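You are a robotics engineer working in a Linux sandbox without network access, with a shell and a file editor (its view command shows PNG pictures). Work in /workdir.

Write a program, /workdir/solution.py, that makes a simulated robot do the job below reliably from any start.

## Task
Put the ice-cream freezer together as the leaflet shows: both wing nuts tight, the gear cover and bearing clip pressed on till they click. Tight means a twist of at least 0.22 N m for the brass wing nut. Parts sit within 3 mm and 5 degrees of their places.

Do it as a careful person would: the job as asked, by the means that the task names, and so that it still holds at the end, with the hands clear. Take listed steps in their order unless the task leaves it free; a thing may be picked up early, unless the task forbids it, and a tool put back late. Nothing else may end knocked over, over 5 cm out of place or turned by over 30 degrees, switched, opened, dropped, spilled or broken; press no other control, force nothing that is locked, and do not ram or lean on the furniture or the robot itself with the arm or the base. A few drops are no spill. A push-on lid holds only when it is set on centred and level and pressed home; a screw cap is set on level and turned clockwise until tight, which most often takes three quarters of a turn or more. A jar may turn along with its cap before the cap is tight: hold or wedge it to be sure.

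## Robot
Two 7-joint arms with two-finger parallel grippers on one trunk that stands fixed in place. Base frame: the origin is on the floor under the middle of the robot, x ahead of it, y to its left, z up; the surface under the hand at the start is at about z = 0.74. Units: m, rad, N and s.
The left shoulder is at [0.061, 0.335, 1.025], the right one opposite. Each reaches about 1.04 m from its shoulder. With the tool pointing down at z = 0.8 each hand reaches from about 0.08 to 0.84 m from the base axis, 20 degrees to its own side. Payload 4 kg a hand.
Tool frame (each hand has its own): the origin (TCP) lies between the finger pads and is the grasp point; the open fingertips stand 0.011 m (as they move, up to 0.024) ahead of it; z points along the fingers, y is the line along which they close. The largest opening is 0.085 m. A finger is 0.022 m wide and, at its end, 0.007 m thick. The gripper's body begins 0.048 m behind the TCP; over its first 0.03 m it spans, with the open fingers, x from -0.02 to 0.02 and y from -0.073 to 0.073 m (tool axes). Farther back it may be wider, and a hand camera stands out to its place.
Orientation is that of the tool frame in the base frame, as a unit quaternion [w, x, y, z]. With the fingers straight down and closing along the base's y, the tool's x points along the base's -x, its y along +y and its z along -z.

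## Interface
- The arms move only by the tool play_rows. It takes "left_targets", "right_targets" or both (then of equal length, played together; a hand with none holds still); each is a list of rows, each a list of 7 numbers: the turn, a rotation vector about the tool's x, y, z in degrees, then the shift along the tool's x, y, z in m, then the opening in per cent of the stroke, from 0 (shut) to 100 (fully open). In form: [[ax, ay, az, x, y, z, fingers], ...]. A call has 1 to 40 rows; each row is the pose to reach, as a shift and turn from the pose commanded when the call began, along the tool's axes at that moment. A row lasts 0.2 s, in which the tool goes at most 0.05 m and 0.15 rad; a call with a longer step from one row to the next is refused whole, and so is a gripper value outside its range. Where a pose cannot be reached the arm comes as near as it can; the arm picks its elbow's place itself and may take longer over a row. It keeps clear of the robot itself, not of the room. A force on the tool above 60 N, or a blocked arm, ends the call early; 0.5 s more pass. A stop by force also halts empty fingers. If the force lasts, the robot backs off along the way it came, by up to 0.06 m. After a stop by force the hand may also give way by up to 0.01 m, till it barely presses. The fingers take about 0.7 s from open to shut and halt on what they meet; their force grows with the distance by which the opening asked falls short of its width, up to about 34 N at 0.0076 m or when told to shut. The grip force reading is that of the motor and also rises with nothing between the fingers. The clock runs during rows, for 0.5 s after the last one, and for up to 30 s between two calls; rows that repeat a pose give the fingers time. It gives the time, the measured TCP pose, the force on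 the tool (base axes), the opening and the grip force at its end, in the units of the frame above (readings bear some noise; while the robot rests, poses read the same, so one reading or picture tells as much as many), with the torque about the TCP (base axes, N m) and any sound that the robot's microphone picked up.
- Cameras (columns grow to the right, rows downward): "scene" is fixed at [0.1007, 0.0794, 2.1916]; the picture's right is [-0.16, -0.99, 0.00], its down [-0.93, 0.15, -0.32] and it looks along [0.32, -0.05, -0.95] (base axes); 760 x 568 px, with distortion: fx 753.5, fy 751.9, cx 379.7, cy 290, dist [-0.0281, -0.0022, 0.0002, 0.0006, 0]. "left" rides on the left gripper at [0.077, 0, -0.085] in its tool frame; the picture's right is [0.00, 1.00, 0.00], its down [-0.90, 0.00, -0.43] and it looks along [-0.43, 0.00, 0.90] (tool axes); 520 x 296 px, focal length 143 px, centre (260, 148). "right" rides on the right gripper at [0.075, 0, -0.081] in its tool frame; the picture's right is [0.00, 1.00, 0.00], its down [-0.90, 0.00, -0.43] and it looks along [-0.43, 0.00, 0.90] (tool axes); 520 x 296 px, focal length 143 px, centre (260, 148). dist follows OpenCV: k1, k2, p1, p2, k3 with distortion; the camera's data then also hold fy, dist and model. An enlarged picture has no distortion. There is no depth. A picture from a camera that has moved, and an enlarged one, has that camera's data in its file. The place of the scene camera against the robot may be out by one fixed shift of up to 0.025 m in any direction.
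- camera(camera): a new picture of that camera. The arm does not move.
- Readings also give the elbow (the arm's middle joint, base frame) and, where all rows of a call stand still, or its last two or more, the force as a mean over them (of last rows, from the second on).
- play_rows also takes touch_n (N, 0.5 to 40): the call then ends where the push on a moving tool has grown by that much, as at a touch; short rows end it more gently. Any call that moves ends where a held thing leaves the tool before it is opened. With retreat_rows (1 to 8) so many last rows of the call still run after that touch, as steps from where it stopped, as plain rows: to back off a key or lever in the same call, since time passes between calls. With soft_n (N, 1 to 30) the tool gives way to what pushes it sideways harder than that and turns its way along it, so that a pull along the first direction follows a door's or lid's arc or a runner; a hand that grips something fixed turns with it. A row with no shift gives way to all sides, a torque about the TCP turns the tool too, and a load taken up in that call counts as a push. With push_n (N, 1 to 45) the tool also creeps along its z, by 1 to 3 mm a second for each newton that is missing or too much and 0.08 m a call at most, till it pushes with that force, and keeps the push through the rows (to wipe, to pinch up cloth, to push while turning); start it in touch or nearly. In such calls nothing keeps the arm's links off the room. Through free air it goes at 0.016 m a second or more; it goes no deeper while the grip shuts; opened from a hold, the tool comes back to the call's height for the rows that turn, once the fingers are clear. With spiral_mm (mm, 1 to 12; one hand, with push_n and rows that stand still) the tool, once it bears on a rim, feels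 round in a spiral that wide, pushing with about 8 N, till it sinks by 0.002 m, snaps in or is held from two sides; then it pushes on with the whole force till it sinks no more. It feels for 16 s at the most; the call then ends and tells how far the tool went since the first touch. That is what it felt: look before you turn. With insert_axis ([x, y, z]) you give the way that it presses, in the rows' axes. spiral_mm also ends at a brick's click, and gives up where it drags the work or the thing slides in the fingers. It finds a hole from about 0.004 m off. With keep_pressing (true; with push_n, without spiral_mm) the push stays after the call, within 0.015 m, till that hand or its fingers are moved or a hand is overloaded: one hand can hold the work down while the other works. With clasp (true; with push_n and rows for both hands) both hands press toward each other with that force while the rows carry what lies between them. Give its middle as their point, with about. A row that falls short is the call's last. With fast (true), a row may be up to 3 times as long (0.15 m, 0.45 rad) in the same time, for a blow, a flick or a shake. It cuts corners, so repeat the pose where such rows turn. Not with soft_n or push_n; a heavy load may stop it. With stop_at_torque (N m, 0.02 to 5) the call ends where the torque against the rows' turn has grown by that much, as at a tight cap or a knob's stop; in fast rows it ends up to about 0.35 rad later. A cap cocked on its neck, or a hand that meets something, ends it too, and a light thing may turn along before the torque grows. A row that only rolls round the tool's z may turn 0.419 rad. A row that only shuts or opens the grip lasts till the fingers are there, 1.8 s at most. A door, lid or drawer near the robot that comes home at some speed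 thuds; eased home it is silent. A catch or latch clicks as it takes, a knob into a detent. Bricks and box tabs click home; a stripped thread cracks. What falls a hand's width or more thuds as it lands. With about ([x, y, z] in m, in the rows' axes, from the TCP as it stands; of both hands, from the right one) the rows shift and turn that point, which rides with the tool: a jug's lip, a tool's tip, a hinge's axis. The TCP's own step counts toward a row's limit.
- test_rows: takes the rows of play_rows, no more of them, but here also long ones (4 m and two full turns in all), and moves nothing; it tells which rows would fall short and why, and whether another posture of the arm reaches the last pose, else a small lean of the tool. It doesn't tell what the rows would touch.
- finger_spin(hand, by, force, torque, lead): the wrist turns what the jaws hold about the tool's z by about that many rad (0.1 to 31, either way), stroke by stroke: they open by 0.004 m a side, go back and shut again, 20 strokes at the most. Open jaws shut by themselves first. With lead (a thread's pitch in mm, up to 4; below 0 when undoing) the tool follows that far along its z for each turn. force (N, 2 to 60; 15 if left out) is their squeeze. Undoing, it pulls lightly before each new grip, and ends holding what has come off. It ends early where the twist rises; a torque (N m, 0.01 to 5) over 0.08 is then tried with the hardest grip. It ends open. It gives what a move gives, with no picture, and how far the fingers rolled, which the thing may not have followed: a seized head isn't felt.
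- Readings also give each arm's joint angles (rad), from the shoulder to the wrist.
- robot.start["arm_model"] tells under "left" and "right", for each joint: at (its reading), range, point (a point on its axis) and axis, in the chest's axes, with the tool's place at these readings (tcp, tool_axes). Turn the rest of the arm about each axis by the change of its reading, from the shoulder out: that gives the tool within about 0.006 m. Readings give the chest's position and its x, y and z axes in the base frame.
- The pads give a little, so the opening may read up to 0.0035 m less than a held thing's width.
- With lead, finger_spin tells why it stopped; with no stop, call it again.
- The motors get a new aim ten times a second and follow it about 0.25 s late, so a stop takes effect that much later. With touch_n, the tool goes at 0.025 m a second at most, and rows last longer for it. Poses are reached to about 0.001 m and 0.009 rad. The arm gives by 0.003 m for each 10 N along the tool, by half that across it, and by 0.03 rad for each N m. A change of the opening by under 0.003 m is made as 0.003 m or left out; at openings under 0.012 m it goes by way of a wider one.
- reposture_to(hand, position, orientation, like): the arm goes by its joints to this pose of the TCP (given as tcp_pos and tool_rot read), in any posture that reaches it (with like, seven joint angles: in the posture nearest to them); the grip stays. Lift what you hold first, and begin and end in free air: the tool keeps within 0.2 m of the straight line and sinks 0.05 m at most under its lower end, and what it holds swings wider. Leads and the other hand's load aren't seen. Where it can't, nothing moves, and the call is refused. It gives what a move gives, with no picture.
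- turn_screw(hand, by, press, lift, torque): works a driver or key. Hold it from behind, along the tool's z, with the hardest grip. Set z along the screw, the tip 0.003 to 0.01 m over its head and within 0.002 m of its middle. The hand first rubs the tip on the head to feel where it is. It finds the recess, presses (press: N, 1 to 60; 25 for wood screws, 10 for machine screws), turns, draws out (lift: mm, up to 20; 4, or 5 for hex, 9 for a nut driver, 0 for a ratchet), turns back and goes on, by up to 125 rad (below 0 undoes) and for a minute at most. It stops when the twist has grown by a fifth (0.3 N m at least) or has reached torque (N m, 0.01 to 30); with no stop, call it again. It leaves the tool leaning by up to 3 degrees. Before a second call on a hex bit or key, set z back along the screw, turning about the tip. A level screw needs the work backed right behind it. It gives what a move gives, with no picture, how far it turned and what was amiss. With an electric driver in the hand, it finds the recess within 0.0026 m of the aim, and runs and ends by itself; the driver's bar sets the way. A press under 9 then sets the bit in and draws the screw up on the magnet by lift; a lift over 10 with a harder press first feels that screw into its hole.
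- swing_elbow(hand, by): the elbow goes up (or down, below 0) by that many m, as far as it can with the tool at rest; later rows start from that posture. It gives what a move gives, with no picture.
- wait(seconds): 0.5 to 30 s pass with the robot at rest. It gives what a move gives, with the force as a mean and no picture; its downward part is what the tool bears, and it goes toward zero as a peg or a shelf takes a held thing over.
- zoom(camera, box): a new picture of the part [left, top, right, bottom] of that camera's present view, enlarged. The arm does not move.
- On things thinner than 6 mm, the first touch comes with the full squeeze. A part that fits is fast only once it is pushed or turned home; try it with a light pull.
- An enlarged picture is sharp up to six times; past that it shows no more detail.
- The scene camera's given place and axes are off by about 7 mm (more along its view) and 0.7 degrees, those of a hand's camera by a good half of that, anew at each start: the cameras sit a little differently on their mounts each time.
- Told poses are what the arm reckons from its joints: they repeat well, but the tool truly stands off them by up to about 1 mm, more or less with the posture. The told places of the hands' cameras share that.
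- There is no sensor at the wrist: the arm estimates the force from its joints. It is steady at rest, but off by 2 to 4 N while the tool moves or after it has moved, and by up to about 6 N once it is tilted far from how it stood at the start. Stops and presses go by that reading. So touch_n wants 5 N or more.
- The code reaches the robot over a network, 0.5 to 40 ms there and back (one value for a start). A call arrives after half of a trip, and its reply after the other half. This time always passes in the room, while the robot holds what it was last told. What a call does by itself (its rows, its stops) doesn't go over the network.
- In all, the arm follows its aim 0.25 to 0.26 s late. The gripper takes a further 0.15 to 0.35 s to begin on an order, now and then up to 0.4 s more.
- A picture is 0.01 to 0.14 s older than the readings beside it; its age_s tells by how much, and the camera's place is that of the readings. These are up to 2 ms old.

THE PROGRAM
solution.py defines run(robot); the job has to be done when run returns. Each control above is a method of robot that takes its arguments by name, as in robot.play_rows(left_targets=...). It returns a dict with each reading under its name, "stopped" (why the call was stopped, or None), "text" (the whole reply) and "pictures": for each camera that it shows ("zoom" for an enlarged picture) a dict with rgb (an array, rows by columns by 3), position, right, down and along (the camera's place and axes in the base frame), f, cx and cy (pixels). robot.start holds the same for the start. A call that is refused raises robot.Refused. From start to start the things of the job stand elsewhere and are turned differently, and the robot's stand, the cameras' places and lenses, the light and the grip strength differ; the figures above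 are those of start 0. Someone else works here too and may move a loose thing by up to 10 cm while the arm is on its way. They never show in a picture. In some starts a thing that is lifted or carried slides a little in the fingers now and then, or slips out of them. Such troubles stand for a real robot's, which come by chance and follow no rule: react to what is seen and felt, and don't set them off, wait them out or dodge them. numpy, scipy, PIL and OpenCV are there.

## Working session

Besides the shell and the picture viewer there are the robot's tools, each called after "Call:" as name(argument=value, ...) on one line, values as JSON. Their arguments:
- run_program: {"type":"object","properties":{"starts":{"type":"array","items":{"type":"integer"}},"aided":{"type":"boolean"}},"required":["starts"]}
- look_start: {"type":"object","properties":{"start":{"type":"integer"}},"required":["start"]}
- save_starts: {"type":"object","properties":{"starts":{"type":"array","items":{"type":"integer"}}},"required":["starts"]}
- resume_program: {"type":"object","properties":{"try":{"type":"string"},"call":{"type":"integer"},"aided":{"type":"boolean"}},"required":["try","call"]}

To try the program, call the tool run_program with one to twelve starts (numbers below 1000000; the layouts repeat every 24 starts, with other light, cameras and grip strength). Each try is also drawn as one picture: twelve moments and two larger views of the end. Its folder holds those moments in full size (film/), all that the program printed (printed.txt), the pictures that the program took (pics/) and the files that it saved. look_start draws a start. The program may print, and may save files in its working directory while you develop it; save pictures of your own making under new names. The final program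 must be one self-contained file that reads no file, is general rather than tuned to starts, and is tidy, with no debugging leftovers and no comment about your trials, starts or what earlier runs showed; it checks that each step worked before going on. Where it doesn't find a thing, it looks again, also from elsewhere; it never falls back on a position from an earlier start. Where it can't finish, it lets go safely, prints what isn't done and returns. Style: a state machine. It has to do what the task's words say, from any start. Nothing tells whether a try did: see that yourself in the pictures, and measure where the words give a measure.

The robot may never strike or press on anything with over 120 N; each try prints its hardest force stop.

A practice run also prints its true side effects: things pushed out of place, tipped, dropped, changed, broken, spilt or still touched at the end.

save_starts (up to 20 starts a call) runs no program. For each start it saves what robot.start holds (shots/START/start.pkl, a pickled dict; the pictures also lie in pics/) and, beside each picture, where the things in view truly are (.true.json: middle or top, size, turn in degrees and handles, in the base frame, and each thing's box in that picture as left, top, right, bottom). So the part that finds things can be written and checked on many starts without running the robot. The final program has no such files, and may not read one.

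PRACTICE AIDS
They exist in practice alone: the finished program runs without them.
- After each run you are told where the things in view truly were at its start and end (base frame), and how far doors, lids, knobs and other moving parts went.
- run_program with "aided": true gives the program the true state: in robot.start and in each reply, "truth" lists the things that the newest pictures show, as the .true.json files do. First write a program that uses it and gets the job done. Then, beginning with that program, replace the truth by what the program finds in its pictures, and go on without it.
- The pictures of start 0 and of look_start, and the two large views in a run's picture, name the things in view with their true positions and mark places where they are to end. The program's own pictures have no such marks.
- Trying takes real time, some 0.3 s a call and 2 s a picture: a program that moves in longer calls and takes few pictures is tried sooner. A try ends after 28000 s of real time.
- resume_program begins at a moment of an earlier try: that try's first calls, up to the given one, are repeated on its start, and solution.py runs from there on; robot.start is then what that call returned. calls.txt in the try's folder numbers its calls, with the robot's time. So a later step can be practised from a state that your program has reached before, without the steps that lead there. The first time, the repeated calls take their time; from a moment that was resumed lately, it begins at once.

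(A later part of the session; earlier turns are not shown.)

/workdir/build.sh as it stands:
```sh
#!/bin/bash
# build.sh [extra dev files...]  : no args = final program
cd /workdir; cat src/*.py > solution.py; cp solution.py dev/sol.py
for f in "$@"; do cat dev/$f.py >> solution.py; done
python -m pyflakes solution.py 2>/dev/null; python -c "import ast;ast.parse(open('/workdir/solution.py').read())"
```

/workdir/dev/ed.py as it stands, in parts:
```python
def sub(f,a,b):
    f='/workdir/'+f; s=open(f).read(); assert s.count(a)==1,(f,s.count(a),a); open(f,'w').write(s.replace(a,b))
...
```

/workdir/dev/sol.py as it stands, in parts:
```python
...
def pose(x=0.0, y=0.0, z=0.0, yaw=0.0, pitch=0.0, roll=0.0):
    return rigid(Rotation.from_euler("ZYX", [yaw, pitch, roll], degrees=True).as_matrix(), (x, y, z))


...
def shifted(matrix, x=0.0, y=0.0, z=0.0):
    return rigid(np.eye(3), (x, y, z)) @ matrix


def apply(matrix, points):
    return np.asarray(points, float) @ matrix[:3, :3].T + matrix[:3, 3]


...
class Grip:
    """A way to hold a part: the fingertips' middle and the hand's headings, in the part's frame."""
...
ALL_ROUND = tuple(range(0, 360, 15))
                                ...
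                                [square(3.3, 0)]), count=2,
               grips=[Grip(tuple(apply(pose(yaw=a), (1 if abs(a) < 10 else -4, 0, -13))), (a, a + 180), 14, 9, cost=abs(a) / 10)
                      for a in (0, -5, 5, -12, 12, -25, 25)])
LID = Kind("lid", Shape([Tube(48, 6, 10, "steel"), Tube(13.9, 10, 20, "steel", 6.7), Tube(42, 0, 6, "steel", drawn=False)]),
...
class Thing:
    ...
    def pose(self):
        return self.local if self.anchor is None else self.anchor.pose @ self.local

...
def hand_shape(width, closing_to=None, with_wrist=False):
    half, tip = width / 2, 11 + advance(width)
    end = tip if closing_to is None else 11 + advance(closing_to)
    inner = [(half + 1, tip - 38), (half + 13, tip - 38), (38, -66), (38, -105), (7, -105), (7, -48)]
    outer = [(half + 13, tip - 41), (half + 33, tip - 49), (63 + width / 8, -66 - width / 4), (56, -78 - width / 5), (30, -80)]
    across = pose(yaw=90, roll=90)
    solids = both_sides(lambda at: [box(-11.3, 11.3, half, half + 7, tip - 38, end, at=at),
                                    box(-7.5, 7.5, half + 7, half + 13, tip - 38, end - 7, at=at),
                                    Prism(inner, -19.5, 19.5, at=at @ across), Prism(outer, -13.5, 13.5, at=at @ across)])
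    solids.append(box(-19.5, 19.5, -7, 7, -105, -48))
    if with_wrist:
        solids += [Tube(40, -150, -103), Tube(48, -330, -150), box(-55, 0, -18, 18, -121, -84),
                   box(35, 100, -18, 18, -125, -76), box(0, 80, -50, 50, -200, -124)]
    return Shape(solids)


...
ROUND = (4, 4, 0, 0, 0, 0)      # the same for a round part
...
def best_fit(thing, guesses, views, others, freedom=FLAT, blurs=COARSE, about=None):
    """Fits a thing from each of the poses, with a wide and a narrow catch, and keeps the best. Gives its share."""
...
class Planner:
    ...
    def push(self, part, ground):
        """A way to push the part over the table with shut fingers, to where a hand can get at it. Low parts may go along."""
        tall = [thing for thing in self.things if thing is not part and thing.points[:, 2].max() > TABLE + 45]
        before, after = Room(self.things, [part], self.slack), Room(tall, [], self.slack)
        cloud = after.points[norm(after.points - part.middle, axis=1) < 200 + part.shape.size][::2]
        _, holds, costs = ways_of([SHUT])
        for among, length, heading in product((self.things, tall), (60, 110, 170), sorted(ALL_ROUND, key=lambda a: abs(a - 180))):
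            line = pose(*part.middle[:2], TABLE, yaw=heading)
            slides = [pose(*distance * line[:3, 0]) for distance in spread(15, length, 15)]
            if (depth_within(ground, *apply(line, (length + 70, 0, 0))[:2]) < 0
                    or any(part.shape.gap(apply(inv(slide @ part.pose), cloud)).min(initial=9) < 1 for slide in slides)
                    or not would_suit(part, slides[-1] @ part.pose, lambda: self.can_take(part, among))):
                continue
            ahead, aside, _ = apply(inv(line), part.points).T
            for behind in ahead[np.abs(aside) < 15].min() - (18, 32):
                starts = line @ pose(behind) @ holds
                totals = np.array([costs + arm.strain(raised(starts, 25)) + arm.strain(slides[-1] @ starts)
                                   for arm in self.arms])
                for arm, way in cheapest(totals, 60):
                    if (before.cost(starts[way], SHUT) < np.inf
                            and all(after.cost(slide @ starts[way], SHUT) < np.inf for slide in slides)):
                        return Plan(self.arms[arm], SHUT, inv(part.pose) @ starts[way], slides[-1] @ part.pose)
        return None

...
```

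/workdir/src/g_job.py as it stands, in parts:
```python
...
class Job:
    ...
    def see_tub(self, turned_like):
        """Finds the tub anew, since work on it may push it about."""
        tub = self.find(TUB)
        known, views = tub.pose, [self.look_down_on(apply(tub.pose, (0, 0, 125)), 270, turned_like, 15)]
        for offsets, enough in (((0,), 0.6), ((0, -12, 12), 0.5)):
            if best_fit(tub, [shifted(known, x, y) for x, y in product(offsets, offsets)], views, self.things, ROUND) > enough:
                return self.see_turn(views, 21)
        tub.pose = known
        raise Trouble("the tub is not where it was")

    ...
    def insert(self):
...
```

```bash
cd /workdir; sed -n 351,700p src/g_job.py; cat dev/hook.py
```

```text
                if thing is not tub and norm(thing.middle - part.middle) < thing.shape.size + part.shape.size + 20:
                    yield thing, planner.relocation(thing, self.ground)

        self.part, self.plan = next((move for move in moves() if move[1]), (part, None))
        self.place = None
        return self.plan is not None

    def choose_early(self, planner):
        """Picks a later part that would be hard to get at under the frame and the crank, to move it aside now."""
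        if self.step.kind is not FRAME:
            return False
        frame = Thing(FRAME, self.base.pose @ self.todo[0][1][0])
        crank = Thing(CRANK, frame.pose @ STEPS[-3].places[0][0] @ STEPS[-3].rests[0])
        frame.done = crank.done = True
        staying = [thing for thing in self.things if thing.done or thing.kind in (STAND, COVER, CLIP)]
        later = Planner(self.arms, staying + [frame, crank], 12)
        for step in STEPS[-2:]:
            for part in self.loose(step.kind):
                def direct():
                    return later.move(part, [frame.pose @ place for place in step.places[0]], step.entries[0])
                if not direct() and (plan := planner.relocation(part, self.ground, direct)):
                    self.part, self.plan, self.place = part, plan, None
                    return True
        return False

    # taking a part

    def approach(self):
        """Brings the hand over the part, and looks until two pictures agree on where it lies."""
        arm, part, grip = self.plan.arm, self.part, self.plan.grip
        rise = max(30.0, part.points[:, 2].max() + 40 - (part.pose @ self.plan.hold)[2, 3])
        self.travel(arm, backed(part.pose @ self.plan.hold, grip, rise), grip.width + grip.play)
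        arm.grip = grip
        for look in range(4):
            before = part.pose
            turns = (0, -15, 15, -30, 30) if look == 0 and part.kind in (SCRAPER, GEAR, NUT, CLIP) else (0,)
            guesses = [before @ inv(part.rest) @ pose(yaw=a) @ part.rest for a in turns]
            views = [arm.look(part.middle, 2.4 * part.shape.size)]
            share = best_fit(part, guesses, views, self.things, FLAT if part.symmetry else ROUND)
            if look == 0 and self.surveys > 1 and part.kind.falls and not part.anchor and self.lies_otherwise(views, share):
                return self.choose
            if share < SEEN:
                break
            if look and norm((part.pose - before)[:3, 3]) < 1:
                return self.grasp
            arm.move(backed(part.pose @ self.plan.hold, grip, rise - 6))
        raise Trouble(f"the {part.kind.name} is not where it was")

    def lies_otherwise(self, views, share):
        """Tries every way in which the part may have come to lie, and takes one that fits clearly better."""
        part, enough, best = self.part, max(share + 0.05, 0.6), 0.0
        middle, others = part.middle, [thing for thing in self.things if thing is not part]
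        for fall in part.kind.lies:
            guess = Thing(part.kind, part.shape.resting((fall or part.kind).rest), fall=fall)
            guesses = [pose(*middle[:2], TABLE, yaw=a) @ guess.pose for a in range(0, 360, 20)]
            if (seen := best_fit(guess, guesses, views, others)) > max(enough, best):
                best, part.pose, part.fall = seen, guess.pose, fall
        return best > 0

    def grasp(self):
        arm, part, giver = self.arm, self.part, self.other(self.arm)
        pick = part.pose @ self.plan.hold
        if self.lower(pick, 8, 5) > 10 or self.lower(pick, 0, 3) > 2.5:
            raise Trouble(f"the fingers met something on their way down to the {part.kind.name}")
        if arm.grip is SHUT:
            return self.push
        arm.set_fingers(0)
        if arm.grip.axial and arm.width < 2:        # this is the cylinder's closed end, and the fingers have pushed it along
            part.pose = part.pose @ pose(z=107, roll=180)
            arm.release()
            return self.choose
        if abs(arm.width - arm.grip.width) > 3.2:
            raise Trouble(f"the fingers did not close on the {part.kind.name}")
        if part.kind is TUB:
            return self.slide_tub
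        self.origin = part.pose, part.anchor
        part.ride_on(arm)
        arm.load = part
        if giver.load is part:
            giver.release()
            giver.play([giver.pose @ pose(z=-170)] * 2)
            giver.unwind(giver.parking)
            stand = self.find(STAND)
            self.origin = min((stand.pose @ at for at in ON_STAND), key=lambda peg: arm.strain(peg @ self.plan.hold)), stand
        fit(part, [arm.look(part.middle, 2.2 * part.shape.size)], self.things,
            FLAT if part.symmetry and part.kind is not GEAR else ROUND)
        return self.lift

    def lift(self):
        arm, part = self.arm, self.part
        start = upright(part.pose) @ inv(part.local) if part.kind is SCRAPER and not part.fall else arm.pose
        resting = min(arm.force[2], 0)
        arm.move(shifted(start, z=2), shifted(start, z=7), step=10)
        if resting - arm.force[2] > HEAVY:
            arm.move(start)
            self.let_go(self.origin[1])
            raise Trouble(f"the {part.kind.name} is caught on something")
        arm.move(shifted(start, z=25), step=10)
        if part.fall and not part.fall.righting:
            return self.hand_over
        return self.set_down if self.place is None else self.aim

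    def hand_over(self):
        """Turns a fallen part upright in the air, and offers it to the other hand."""
        arm, part = self.arm, self.part
        self.park(arm)
        self.follow_slide()
        hold = inv(part.local)
        turn = -90 * arm.sign - np.degrees(np.arctan2(hold[1, 2], hold[0, 2]))
        arm.unwind(pose(470, -60 * arm.sign, 1080, yaw=turn) @ rigid(hold[:3, :3], 0))
        arm.cramped, part.fall = True, None
        return self.choose

    def push(self):
        """Pushes the part along with the shut fingers, and then looks for it anew."""
        self.arm.glide(self.plan.place @ self.plan.hold, 4, touch_n=15)
        self.arm.grip = None
        return self.survey

    def slide_tub(self):
        """Eases the tub off the table by its wall, and slides it to where both studs are within reach."""
        arm, tub = self.arm, self.part
        hold = inv(tub.pose) @ arm.pose
        change = (*(self.plan.place - tub.pose)[:2, 3], wrap(yaw_of(self.plan.place) - yaw_of(tub.pose)))
        path = [slid(tub.pose, np.multiply(change, share)) @ hold for share in np.linspace(0, 1, 30)]
        arm.play([shifted(tool, z=5) for tool in path] + path[-1:] * 2)
        tub.pose = arm.pose @ inv(hold)
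        tub.pose = pose(*tub.pose[:2, 3], TABLE, yaw=yaw_of(tub.pose))
        arm.release()
        self.see_tub(arm.pose)
        return self.choose

    # putting it down

    def aim(self):
        """Looks at the tub, and from straight above at what takes the part."""
        step, base = self.step, self.base
        seat = base.pose @ self.place @ inv(self.part.local)
        self.see_tub(seat)
        views = [self.look_down_on(apply(base.pose, spot), step.window, seat)
                 for spot in step.spots or [(*self.place[:2, 3], 175)]]
        guesses = [base.pose @ pose(yaw=a) for a in ((0, -18, 18, -36, 36) if base.kind is DASHER else (0,))]
        freedom = (3, 3, 0, 0, 0, 4 if step.spots and base.kind is not CAN else 0)
        if best_fit(base, guesses, views, self.things, freedom, COARSE[2:]) < SURE:
            raise Trouble(f"the {base.kind.name} is not where it was")
        return self.insert

    def insert(self):
        arm, step, part = self.arm, self.step, self.part
        place = self.base.pose @ self.place
        self.travel(arm, shifted(place @ inv(part.local), z=step.entries[0] + 18))
        self.follow_slide()
        seat = place @ inv(part.local)
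        arm.move(shifted(seat, z=step.entries[0] + 12))
        if self.sink(seat, step.entries):
            return self.release
        self.attempts += 1
        if self.attempts == 3:
            raise Trouble(f"the {part.kind.name} does not go in")
        arm.move(shifted(arm.pose, z=step.entries[0] + 12 - self.height(seat)), step=10)
        return self.aim

    def set_down(self):
        """Puts the part down at the planned spot on the table. A fallen one topples from there, and is looked for anew."""
        part = self.part
        self.lay(self.plan.place, None)
        if part.fall:
            return self.survey
        if best_fit(part, [part.pose], [self.arm.look(part.middle, 2.4 * part.shape.size)], self.things) < SEEN:
            raise Trouble(f"the {part.kind.name} is not where it was put down")
        return self.choose

    def put_back(self):
        where, anchor = self.origin
        self.lay(upright(where) if anchor else where, anchor)
        return self.survey

    def lay(self, where, anchor):
        arm, part, entries = self.arm, self.part, self.step.entries if anchor else ()
        self.travel(arm, shifted(where @ inv(part.local), z=max(entries, default=20) + 25))
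        self.attempts += 1
        self.follow_slide()
        self.sink(where @ inv(part.local), entries)
        part.pose = where
        self.let_go(anchor)

    def release(self):
        self.let_go(self.base)
        return self.run_down if self.step.kind is NUT else self.check

    def press(self):
        """Presses the part home with the lowest spot of the fingertips, until it clicks."""
        arm, part = self.arm, self.part
        top = apply(part.pose, (0, 0, part.shape.points[:, 2].max()))
        tool = arm.within_reach(pose(*top, yaw=yaw_of(self.plan.place @ self.plan.hold)) @ DOWN @ pose(z=-11 - advance(0)))
        lowest = np.clip(-tool[2, :2] / 0.07, -1, 1) * (9.5, 6)
        tool = rigid(tool[:3, :3], top) @ pose(*-lowest, -11 - advance(0))
        self.travel(arm, shifted(tool, z=20), 0)
        self.lower(tool, 9, 5)
        self.lower(tool, -10, 1.5)
        arm.bear_down(42, 10)
        arm.play([shifted(arm.pose, z=rise) for rise in (0, 5, 15, 25, 25)])
        if "snap" not in arm.heard:
            raise Trouble(f"the {part.kind.name} does not click home")
        return self.tick_off

    # the wing nuts

    def see_nut(self, turn=0.0):
        """Fits the nut on its stud, after the fingers have turned it by so much. Gives how far it has lagged behind."""
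        nut = self.part
        expected = nut.pose @ pose(z=-PITCH * turn / 360, yaw=-turn)
        nut.screwed += turn
        if best_fit(nut, turned(expected, range(0, 180, 20)), [self.arm.look(nut.middle, 60)], self.things,
                    (1.5, 1.5, 1.5, 0, 0, 15), COARSE[3:]) < 0.62:
            nut.pose = expected
            raise Trouble("the wing nut is not where its stud was")
        lag = wrap(yaw_of(nut.pose) - yaw_of(expected) - 70, 180) + 70 if turn else 0
        nut.screwed -= lag
        return lag

    def behind_wings(self, angle, opening):
        """Sets the fingers round the nut, that far behind its wings. Gives how far the wrist can turn from there."""
        arm, nut = self.arm, self.part
        bearing = arm.bearing(nut.pose @ DOWN)
        turn = wrap(yaw_of(nut.pose) + 90 + angle - bearing - 40, 180) + 40
        tool = pose(*nut.pose[:3, 3], yaw=bearing + turn) @ pose(z=12.5) @ DOWN @ pose(z=-11 - advance(opening))
        arm.roll(arm.coordinates(arm.pose)[3] - bearing - turn, 23)
        if self.lower(tool, 0, 3) > 2.5:
            raise Trouble("the fingers met something on their way down to the wing nut")
        arm.set_fingers(opening)
        return turn + 110

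    def run_down(self):
        """Sweeps the wings round with half-closed fingers, and counts the turn until the nut is about to bear."""
        nut = self.part
        above = over_stud(self.base.pose, self.place[0, 3])
        arm = self.arm = min(self.arms, key=lambda arm: max(arm.stretch(above), REACH + (arm is not self.arm)))
        if self.troubles:
            self.see_tub(above)
        self.travel(arm, pose(*nut.pose[:3, 3]) @ pose(z=58) @ DOWN, 56)
        arm.grip, arm.cramped = NUT.grips[0], True
        self.see_nut()
        while nut.screwed < FREE_TURN - 12:
            turn = min(self.behind_wings(50, 38) - 21, 184, FREE_TURN - nut.screwed)
            nut.done = True             # from now on it is fast on the tub
            arm.roll(turn + 21, 23, PITCH * turn / 360)
            arm.set_fingers(56)
            if self.see_nut(turn) > 25:
                break
        return self.tighten

    def tighten(self):
        """Turns the nut on in small steps, and measures the twist by how it falls when the fingers let go."""
        arm, nut = self.arm, self.part
        for attempt in range(8):
            self.behind_wings(75, 28)
            torques, turn = [], -37
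            for step in [10] * 3 + [2] * 30:
                arm.roll(step, step)
                torques, turn = torques + [arm.torque], turn + step
                slipped = norm((arm.pose - nut.pose)[:2, 3]) > 4
                if slipped or arm.torque - np.percentile(torques, 35) > TIGHT + 0.08 + 0.015 * attempt:
                    break
            arm.set_fingers(56)
            borne = torques[-1] - arm.torque
            self.see_nut(max(turn, 0))
            if borne > TIGHT and nut.local[2, 3] < NUT_HOME + 2:
                nut.local = pose(*self.place[:2, 3], NUT_HOME, yaw=yaw_of(nut.local))
                self.let_go(self.base)
                return self.tick_off
            if turn > 50 and nut.screwed < FREE_TURN - 12:
                return self.run_down
        raise Trouble("the wing nut does not get tight")

    # checking

    def check(self):
        """Looks whether the part sits in its place, and not higher or aside. One that does not is taken up again."""
        arm, part, step = self.arm, self.part, self.step
        part.pose = self.base.pose @ self.place @ step.rests[0]
        size = 2.4 * part.shape.size
        self.travel(arm, shifted(arm.pose, z=max(0, self.safe_height(arm, arm.pose) - arm.pose[2, 3])), 60)
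        turned_like = arm.pose
        views = [arm.look(part.middle, size), self.look_down_on(part.middle, size, turned_like, 10)]
        self.see_tub(turned_like)
        place, freedom = self.base.pose @ self.place, (2, 2, 0, 25 * (step.kind is CRANK), 0, 4 * bool(step.kind.symmetry))
        shares, aside = [], (0, 0)
        for z in (10, 4.5, 0):
            guesses = [shifted(place @ rest, *xy, z) for rest in step.rests for xy in {(0, 0), aside}]
            shares.append(best_fit(part, guesses, views, self.things, freedom, COARSE[2:], place))
            aside = tuple((part.pose - place)[:2, 3])
        if shares[-1] < max(SURE, max(shares) - 0.05) or norm(aside) > 4.5:
            raise Trouble(f"the {part.kind.name} is not in its place")
        if step.kind is FRAME:
            part.pose = place
        if step.kind is CAN:
            part.pose = pose(*part.pose[:3, 3], yaw=yaw_of(self.base.pose))
        return self.press if step.clicks and "snap" not in arm.heard else self.tick_off

    def tick_off(self):
        self.part.done = True
        self.todo.pop(0)
        self.troubles, self.tried = 0, []
        return self.choose

    def finish(self):
        for arm in self.arms:
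            self.park(arm)
        print("The freezer is put together.")

    # when something has gone wrong

    def recover(self):
        """Gets the hands clear, puts back what they still hold, and starts again from a fresh look."""
        for arm in (self.arm, self.other(self.arm)):
            if arm.load is not None and not arm.holds:
                self.part.ride_on(None)
                if self.place is not None:      # it may have dropped into its place, so that is looked at too
                    self.part.anchor, self.part.local = self.base, self.place
            if arm.grip and not arm.holds:
                arm.release()
            if arm.cramped or arm is self.arm and not arm.holds:
                self.ease(arm)
        for arm in self.arms:
            if arm.holds:
                self.arm = arm
                return self.put_back
        return self.survey if len(self.finger_views) == len(self.arms) else self.wake

    def give_up(self):
        """Lets go safely and says what is left undone."""
        with suppress(Trouble, ValueError, self.robot.Refused):
            if self.recover() == self.put_back:
                self.put_back()
                self.park(self.arm)
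        print("Not done: " + ", ".join(step.kind.name for step, _ in self.todo))


def run(robot):
    Job(robot).run()


# ================= development hooks =================
import pickle, time, traceback, os, warnings
warnings.filterwarnings('ignore', 'Gimbal')
AIDED_SURVEY = True
LOG = open('log.txt', 'w', buffering=1); VIEWS = []; FITS = []; G = dict(truth=[], t=0, job=None, state='', n=0)
NAMES = {'wooden freezer tub': TUB, 'cream cylinder': CAN, 'dasher': DASHER, 'white scraper': SCRAPER, 'cylinder lid': LID, 'blue gear frame': FRAME,
         'black spacer': SPACER, 'brass crown gear': GEAR, 'freezer crank': CRANK, 'brass wing nut': NUT, 'blue gear cover': COVER, 'black bearing clip': CLIP}
def L(*a): print(f"[{G['n']:3d} {G['t']:6.1f}]", *a, file=LOG)
def f1(v, n=1): return '(' + ' '.join(f'{x:.{n}f}' for x in np.ravel(v)) + ')'
def P6(T): return f1(np.r_[T[:3, 3], Rotation.from_matrix(T[:3, :3]).as_euler('ZYX', degrees=True)])
def true_pose(t):
    k = NAMES[t['name']]; c = np.array(t['centre']) * 1000; z = t['foot_top_z'][0] * 1000; yaw = t['yaw']
    if k is FRAME: return pose(*c[:2], z, yaw=yaw) @ pose(y=-37)
    if k is SCRAPER: return pose(*c, yaw=yaw, pitch=t['tilt']) @ pose(-6.2, z=46)
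    if k is CRANK: return pose(*c[:2], 740, yaw=yaw - 68.6) @ pose(-29.4, 26.7) @ k.rest
    return pose(*c[:2], z, yaw=yaw)
def near_truth(th):
    c = [t for t in G['truth'] if NAMES.get(t['name']) is th.kind]
    return min(c, key=lambda t: norm(np.array(t['centre']) * 1000 - th.middle)) if c else None
def tstr(th):
    t = near_truth(th)
    return '' if t is None else f"TRUE {f1(true_pose(t)[:3, 3], 0)} yaw {t['yaw']:.0f} tilt {t['tilt']}"
class Spy:
    def __init__(s, r): s.r = r; s.start = r.start; s.Refused = r.Refused; G['truth'] = r.start.get('truth') or []
    def __getattr__(s, name):
        fn = getattr(s.r, name)
        def call(**k):
            G['n'] += 1
            r = fn(**k); G['t'] = r.get('time', G['t'])
            if r.get('truth'): G['truth'] = r['truth']
            if name not in ('camera', 'zoom'):
                h = k.get('hand') or ('left' if 'left_targets' in k else 'right'); rows = k.get(h + '_targets', [])
                o = {a: (np.round(b, 2).tolist() if not isinstance(b, str) else b) for a, b in k.items() if 'targets' not in a and a != 'hand'}
                x = {a: b for a, b in r.items() if not (a.split('_')[0] in ('left', 'right') or a.startswith('chest') or 'joints allow' in a or a in ('text', 'time', 'truth', 'pictures', 'stopped', 'stops so far'))}
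                q = r[h + '_tool_rot']; T = rigid(Rotation.from_quat(q[1:] + q[:1]).as_matrix(), 1000 * np.array(r[h + '_tcp_pos']))
                err = ''
                if rows and G.get('from') is not None:
                    w = G['from'] @ twist(np.r_[np.array(rows[-1][3:6]) * 1000, rows[-1][:3]]); err = 'e' + f1(np.r_[T[:3, 3] - w[:3, 3], turn_of(T @ inv(w))])
                L(' ', h[0], name if name != 'play_rows' else f'{len(rows)}r', o or '', P6(T @ DOWN), err, 'F' + f1(r[h + '_ft_force'], 0), f"Tz{r[h + '_ft_torque'][2]:.2f} w{1000 * r[h + '_grip_width']:.1f} J{np.degrees(r[h + '_joint angles'][5]):.0f},{np.degrees(r[h + '_joint angles'][6]):.0f},{1000 * r[h + '_elbow'][2]:.0f}", r['stopped'] or '', x or '')
            return r
        return call
_read = Arm.read
def read(s, r): _read(s, r); G.setdefault('last', {})[s.side] = s.pose
Arm.read = read
_pr = Spy.__getattr__
def ga(s, name):
    c = _pr(s, name)
    def call(**k):
        G['from'] = G['last']['left' if 'left_targets' in k else 'right'] if name == 'play_rows' else None
        return c(**k)
    return call
Spy.__getattr__ = ga
_view_of = Arm.view_of
def view_of(s, p):
    v = _view_of(s, p); v.id = len(VIEWS)
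    VIEWS.append(dict(rgb=v.rgb, f=p['f'], cx=p['cx'], cy=p['cy'], side=s.side, tool=v.tool, width=v.width, mount=s.mount, truth=G['truth'], state=G['state'], call=G['n'], told_mount=s.told_mount))
    return v
Arm.view_of = view_of
def snap(things): return [(t.kind.name, t.pose, t.rest, t.done) for t in things]
_fit = fit
def note(th, a, views, others, freedom, blurs, r):
    d = inv(a) @ th.pose
    FITS.append(dict(kind=th.kind.name, before=a, after=th.pose, rest=th.rest, views=[v.id for v in views], others=snap([o for o in others if o is not th]), freedom=freedom, blurs=blurs, share=r, state=G['state'], mounts={x.side: x.mount for x in G['job'].arms}))
    L(f'  FIT#{len(FITS) - 1}', th.kind.name, [v.id for v in views], f'share {r:.2f}', 'd' + f1(np.r_[d[:3, 3], turn_of(d)]), P6(th.pose), tstr(th))
def fit(th, views, others, freedom=FLAT, blurs=FINE, about=None):
    a = th.pose; r = _fit(th, views, others, freedom, blurs, about)
    if not G.get('quiet'): note(th, a, views, others, freedom, blurs, r)
    return r
_best = best_fit
def best_fit(th, guesses, views, others, freedom=FLAT, blurs=COARSE, about=None):
    q = G.get('quiet'); G['quiet'] = True; a = th.pose if len(guesses) == 0 else guesses[0]; r = _best(th, guesses, views, others, freedom, blurs, about); G['quiet'] = q
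    if not q: note(th, a, views, others, freedom, blurs, r)
    return r
_loc = Search.locate
def locate(s, th, riders=()):
    G['quiet'] = True; r = _loc(s, th, riders); G['quiet'] = False; keep = th.pose; L('  LOCATE', r); s.refit(th, riders); th.pose = keep
    return r
Search.locate = locate
_fm = fit_mount
def fit_mount(arm, fv, blurs, thing=None, views=()):
    r = _fm(arm, fv, blurs, thing, views)
    if thing: L('  MOUNT', arm.side, f'{r:.2f}', P6(inv(rigid(arm.told_mount, CAMERA)) @ arm.mount), P6(thing.pose), tstr(thing))
    return r
_sink = Job.sink
def sink(s, seat, entries):
    r = _sink(s, seat, entries); L('  SUNK', s.part.kind.name, r, f'{s.height(seat):.1f}', 'off', f1((s.arm.pose - seat)[:2, 3])); return r
Job.sink = sink
_fs = Job.follow_slide
def follow_slide(s):
    a = s.part.pose; t0 = time.process_time(); _fs(s); d = inv(a) @ s.part.pose; t = near_truth(s.part)
    tr = '' if t is None else f"true {f1(true_pose(t)[:3, 3] - a[:3, 3], 0)} tilt {t['tilt']}"
    L('  SLIDE' if norm(d - np.eye(4)) > 1e-6 else '  held', s.part.kind.name, f1(np.r_[(s.part.pose - a)[:3, 3], turn_of(d)]), tr, f'cpu {time.process_time() - t0:.1f}')
Job.follow_slide = follow_slide
_sn = Job.see_nut
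def see_nut(s, turn=0.0):
    r = _sn(s, turn); L('  NUT', f'turn {turn:.0f} lag {r:.0f} screwed {s.part.screwed:.0f}'); return r
Job.see_nut = see_nut
SNAPS = []
_print = print
def print(*a, **k):
    _print(*a, **k) if k or not str(a[0]).startswith('Trouble') else None
    if not k: L('!!', *a)
def dev_run(robot):
    job = G['job'] = Job(Spy(robot))
    for name in STATES:
        def wrapped(fn=getattr(job, name), name=name):
            G['state'] = name
            t0 = time.process_time()
            if name == 'choose': SNAPS.append(dict(call=G['n'], mounts={x.side: x.mount for x in job.arms}, todo=[(STEPS.index(a), [i for i, p in enumerate(a.places) if p is b][0]) for a, b in job.todo], things=[(*x, job.things.index(t.anchor) if t.anchor in job.things else None) for x, t in zip(snap(job.things), job.things)]))
            L('==', name, job.todo[0][0].kind.name if job.todo else '')
            r = fn()
            if name == 'choose' and r == job.approach:
                L('  PLAN', job.plan.arm.side, 'reloc' * (job.place is None), job.part.kind.name, f'cost {job.plan.cost:.1f}', P6(job.part.pose @ job.plan.hold @ DOWN), '->', P6(job.plan.place @ job.plan.hold @ DOWN), f'cpu {time.process_time() - t0:.1f}')
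            return r
        setattr(job, name, wrapped)
    try: job.run()
    except Exception: L(traceback.format_exc()); print(traceback.format_exc()[-700:])
    finally:
        pickle.dump(dict(views=VIEWS, fits=FITS, snaps=SNAPS, told={x.side: x.told_mount.tolist() for x in job.arms}, things=snap(job.things), mounts={x.side: x.mount for x in job.arms}), open('dev.pkl', 'wb'))
        print('left', len(job.todo), 't', G['t'])
run = dev_run
STATES = 'wake survey calibrate choose approach grasp lift hand_over push slide_tub aim insert set_down put_back release press run_down tighten check tick_off finish recover give_up'.split()
```

```bash
cd /workdir; cat dev/ed.py; python3 - <<'E'
import sys; sys.path.insert(0,'dev')
from ed import *
sub(P,'''               grips=[Grip(tuple(apply(pose(yaw=a), (1 if abs(a) < 10 else -4, 0, -13))), (a, a + 180), 14, 9, cost=abs(a) / 10)
                      for a in (0, -5, 5, -12, 12, -25, 25)])''','''               grips=[Grip(tuple(apply(pose(yaw=a), (1 if abs(a) < 10 else -4, 0, -13))), (a, a + 180), 14, 9,
                           cost=abs(a) / 10) for a in (0, -5, 5, -12, 12, -25, 25)])''')
sub(P,'''    outer = [(half + 13, tip - 41), (half + 33, tip - 49), (63 + width / 8, -66 - width / 4), (56, -78 - width / 5), (30, -80)]''','''    outer = [(half + 13, tip - 41), (half + 33, tip - 49), (63 + width / 8, -66 - width / 4), (56, -78 - width / 5),
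             (30, -80)]''')
sub(L,'''        for among, length, heading in product((self.things, tall), (60, 110, 170), sorted(ALL_ROUND, key=lambda a: abs(a - 180))):''','''        headings = sorted(ALL_ROUND, key=lambda a: abs(a - 180))
        for among, length, heading in product((self.things, tall), (60, 110, 170), headings):''')
sub(J,'''            if best_fit(tub, [shifted(known, x, y) for x, y in product(offsets, offsets)], views, self.things, ROUND) > enough:''','''            guesses = [shifted(known, x, y) for x, y in product(offsets, offsets)]
            if best_fit(tub, guesses, views, self.things, ROUND) > enough:''')
E
./build.sh hook; awk 'length>125{print FILENAME": "FNR": "length}' src/*.py; rm -rf /tmp/src_027; cp -r src /tmp/src_027; for s in 120 122 124 125 126 127 128 129 133 134 135 137; do echo -n "$s:$((s%24)) "; done
```

```text
def sub(f,a,b):
    f='/workdir/'+f; s=open(f).read(); assert s.count(a)==1,(f,s.count(a),a); open(f,'w').write(s.replace(a,b))
def between(f,a,b,new):
    f='/workdir/'+f; s=open(f).read(); i=s.index(a); j=s.index(b,i+1) if b else len(s); open(f,'w').write(s[:i]+new+s[j:])
J='src/g_job.py'; P='src/b_parts.py'; V='src/c_vision.py'; A='src/d_arm.py'; S='src/e_search.py'; L='src/f_plan.py'; G='src/a_geometry.py'
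120:0 122:2 124:4 125:5 126:6 127:7 128:8 129:9 133:13 134:14 135:15 137:17 
```

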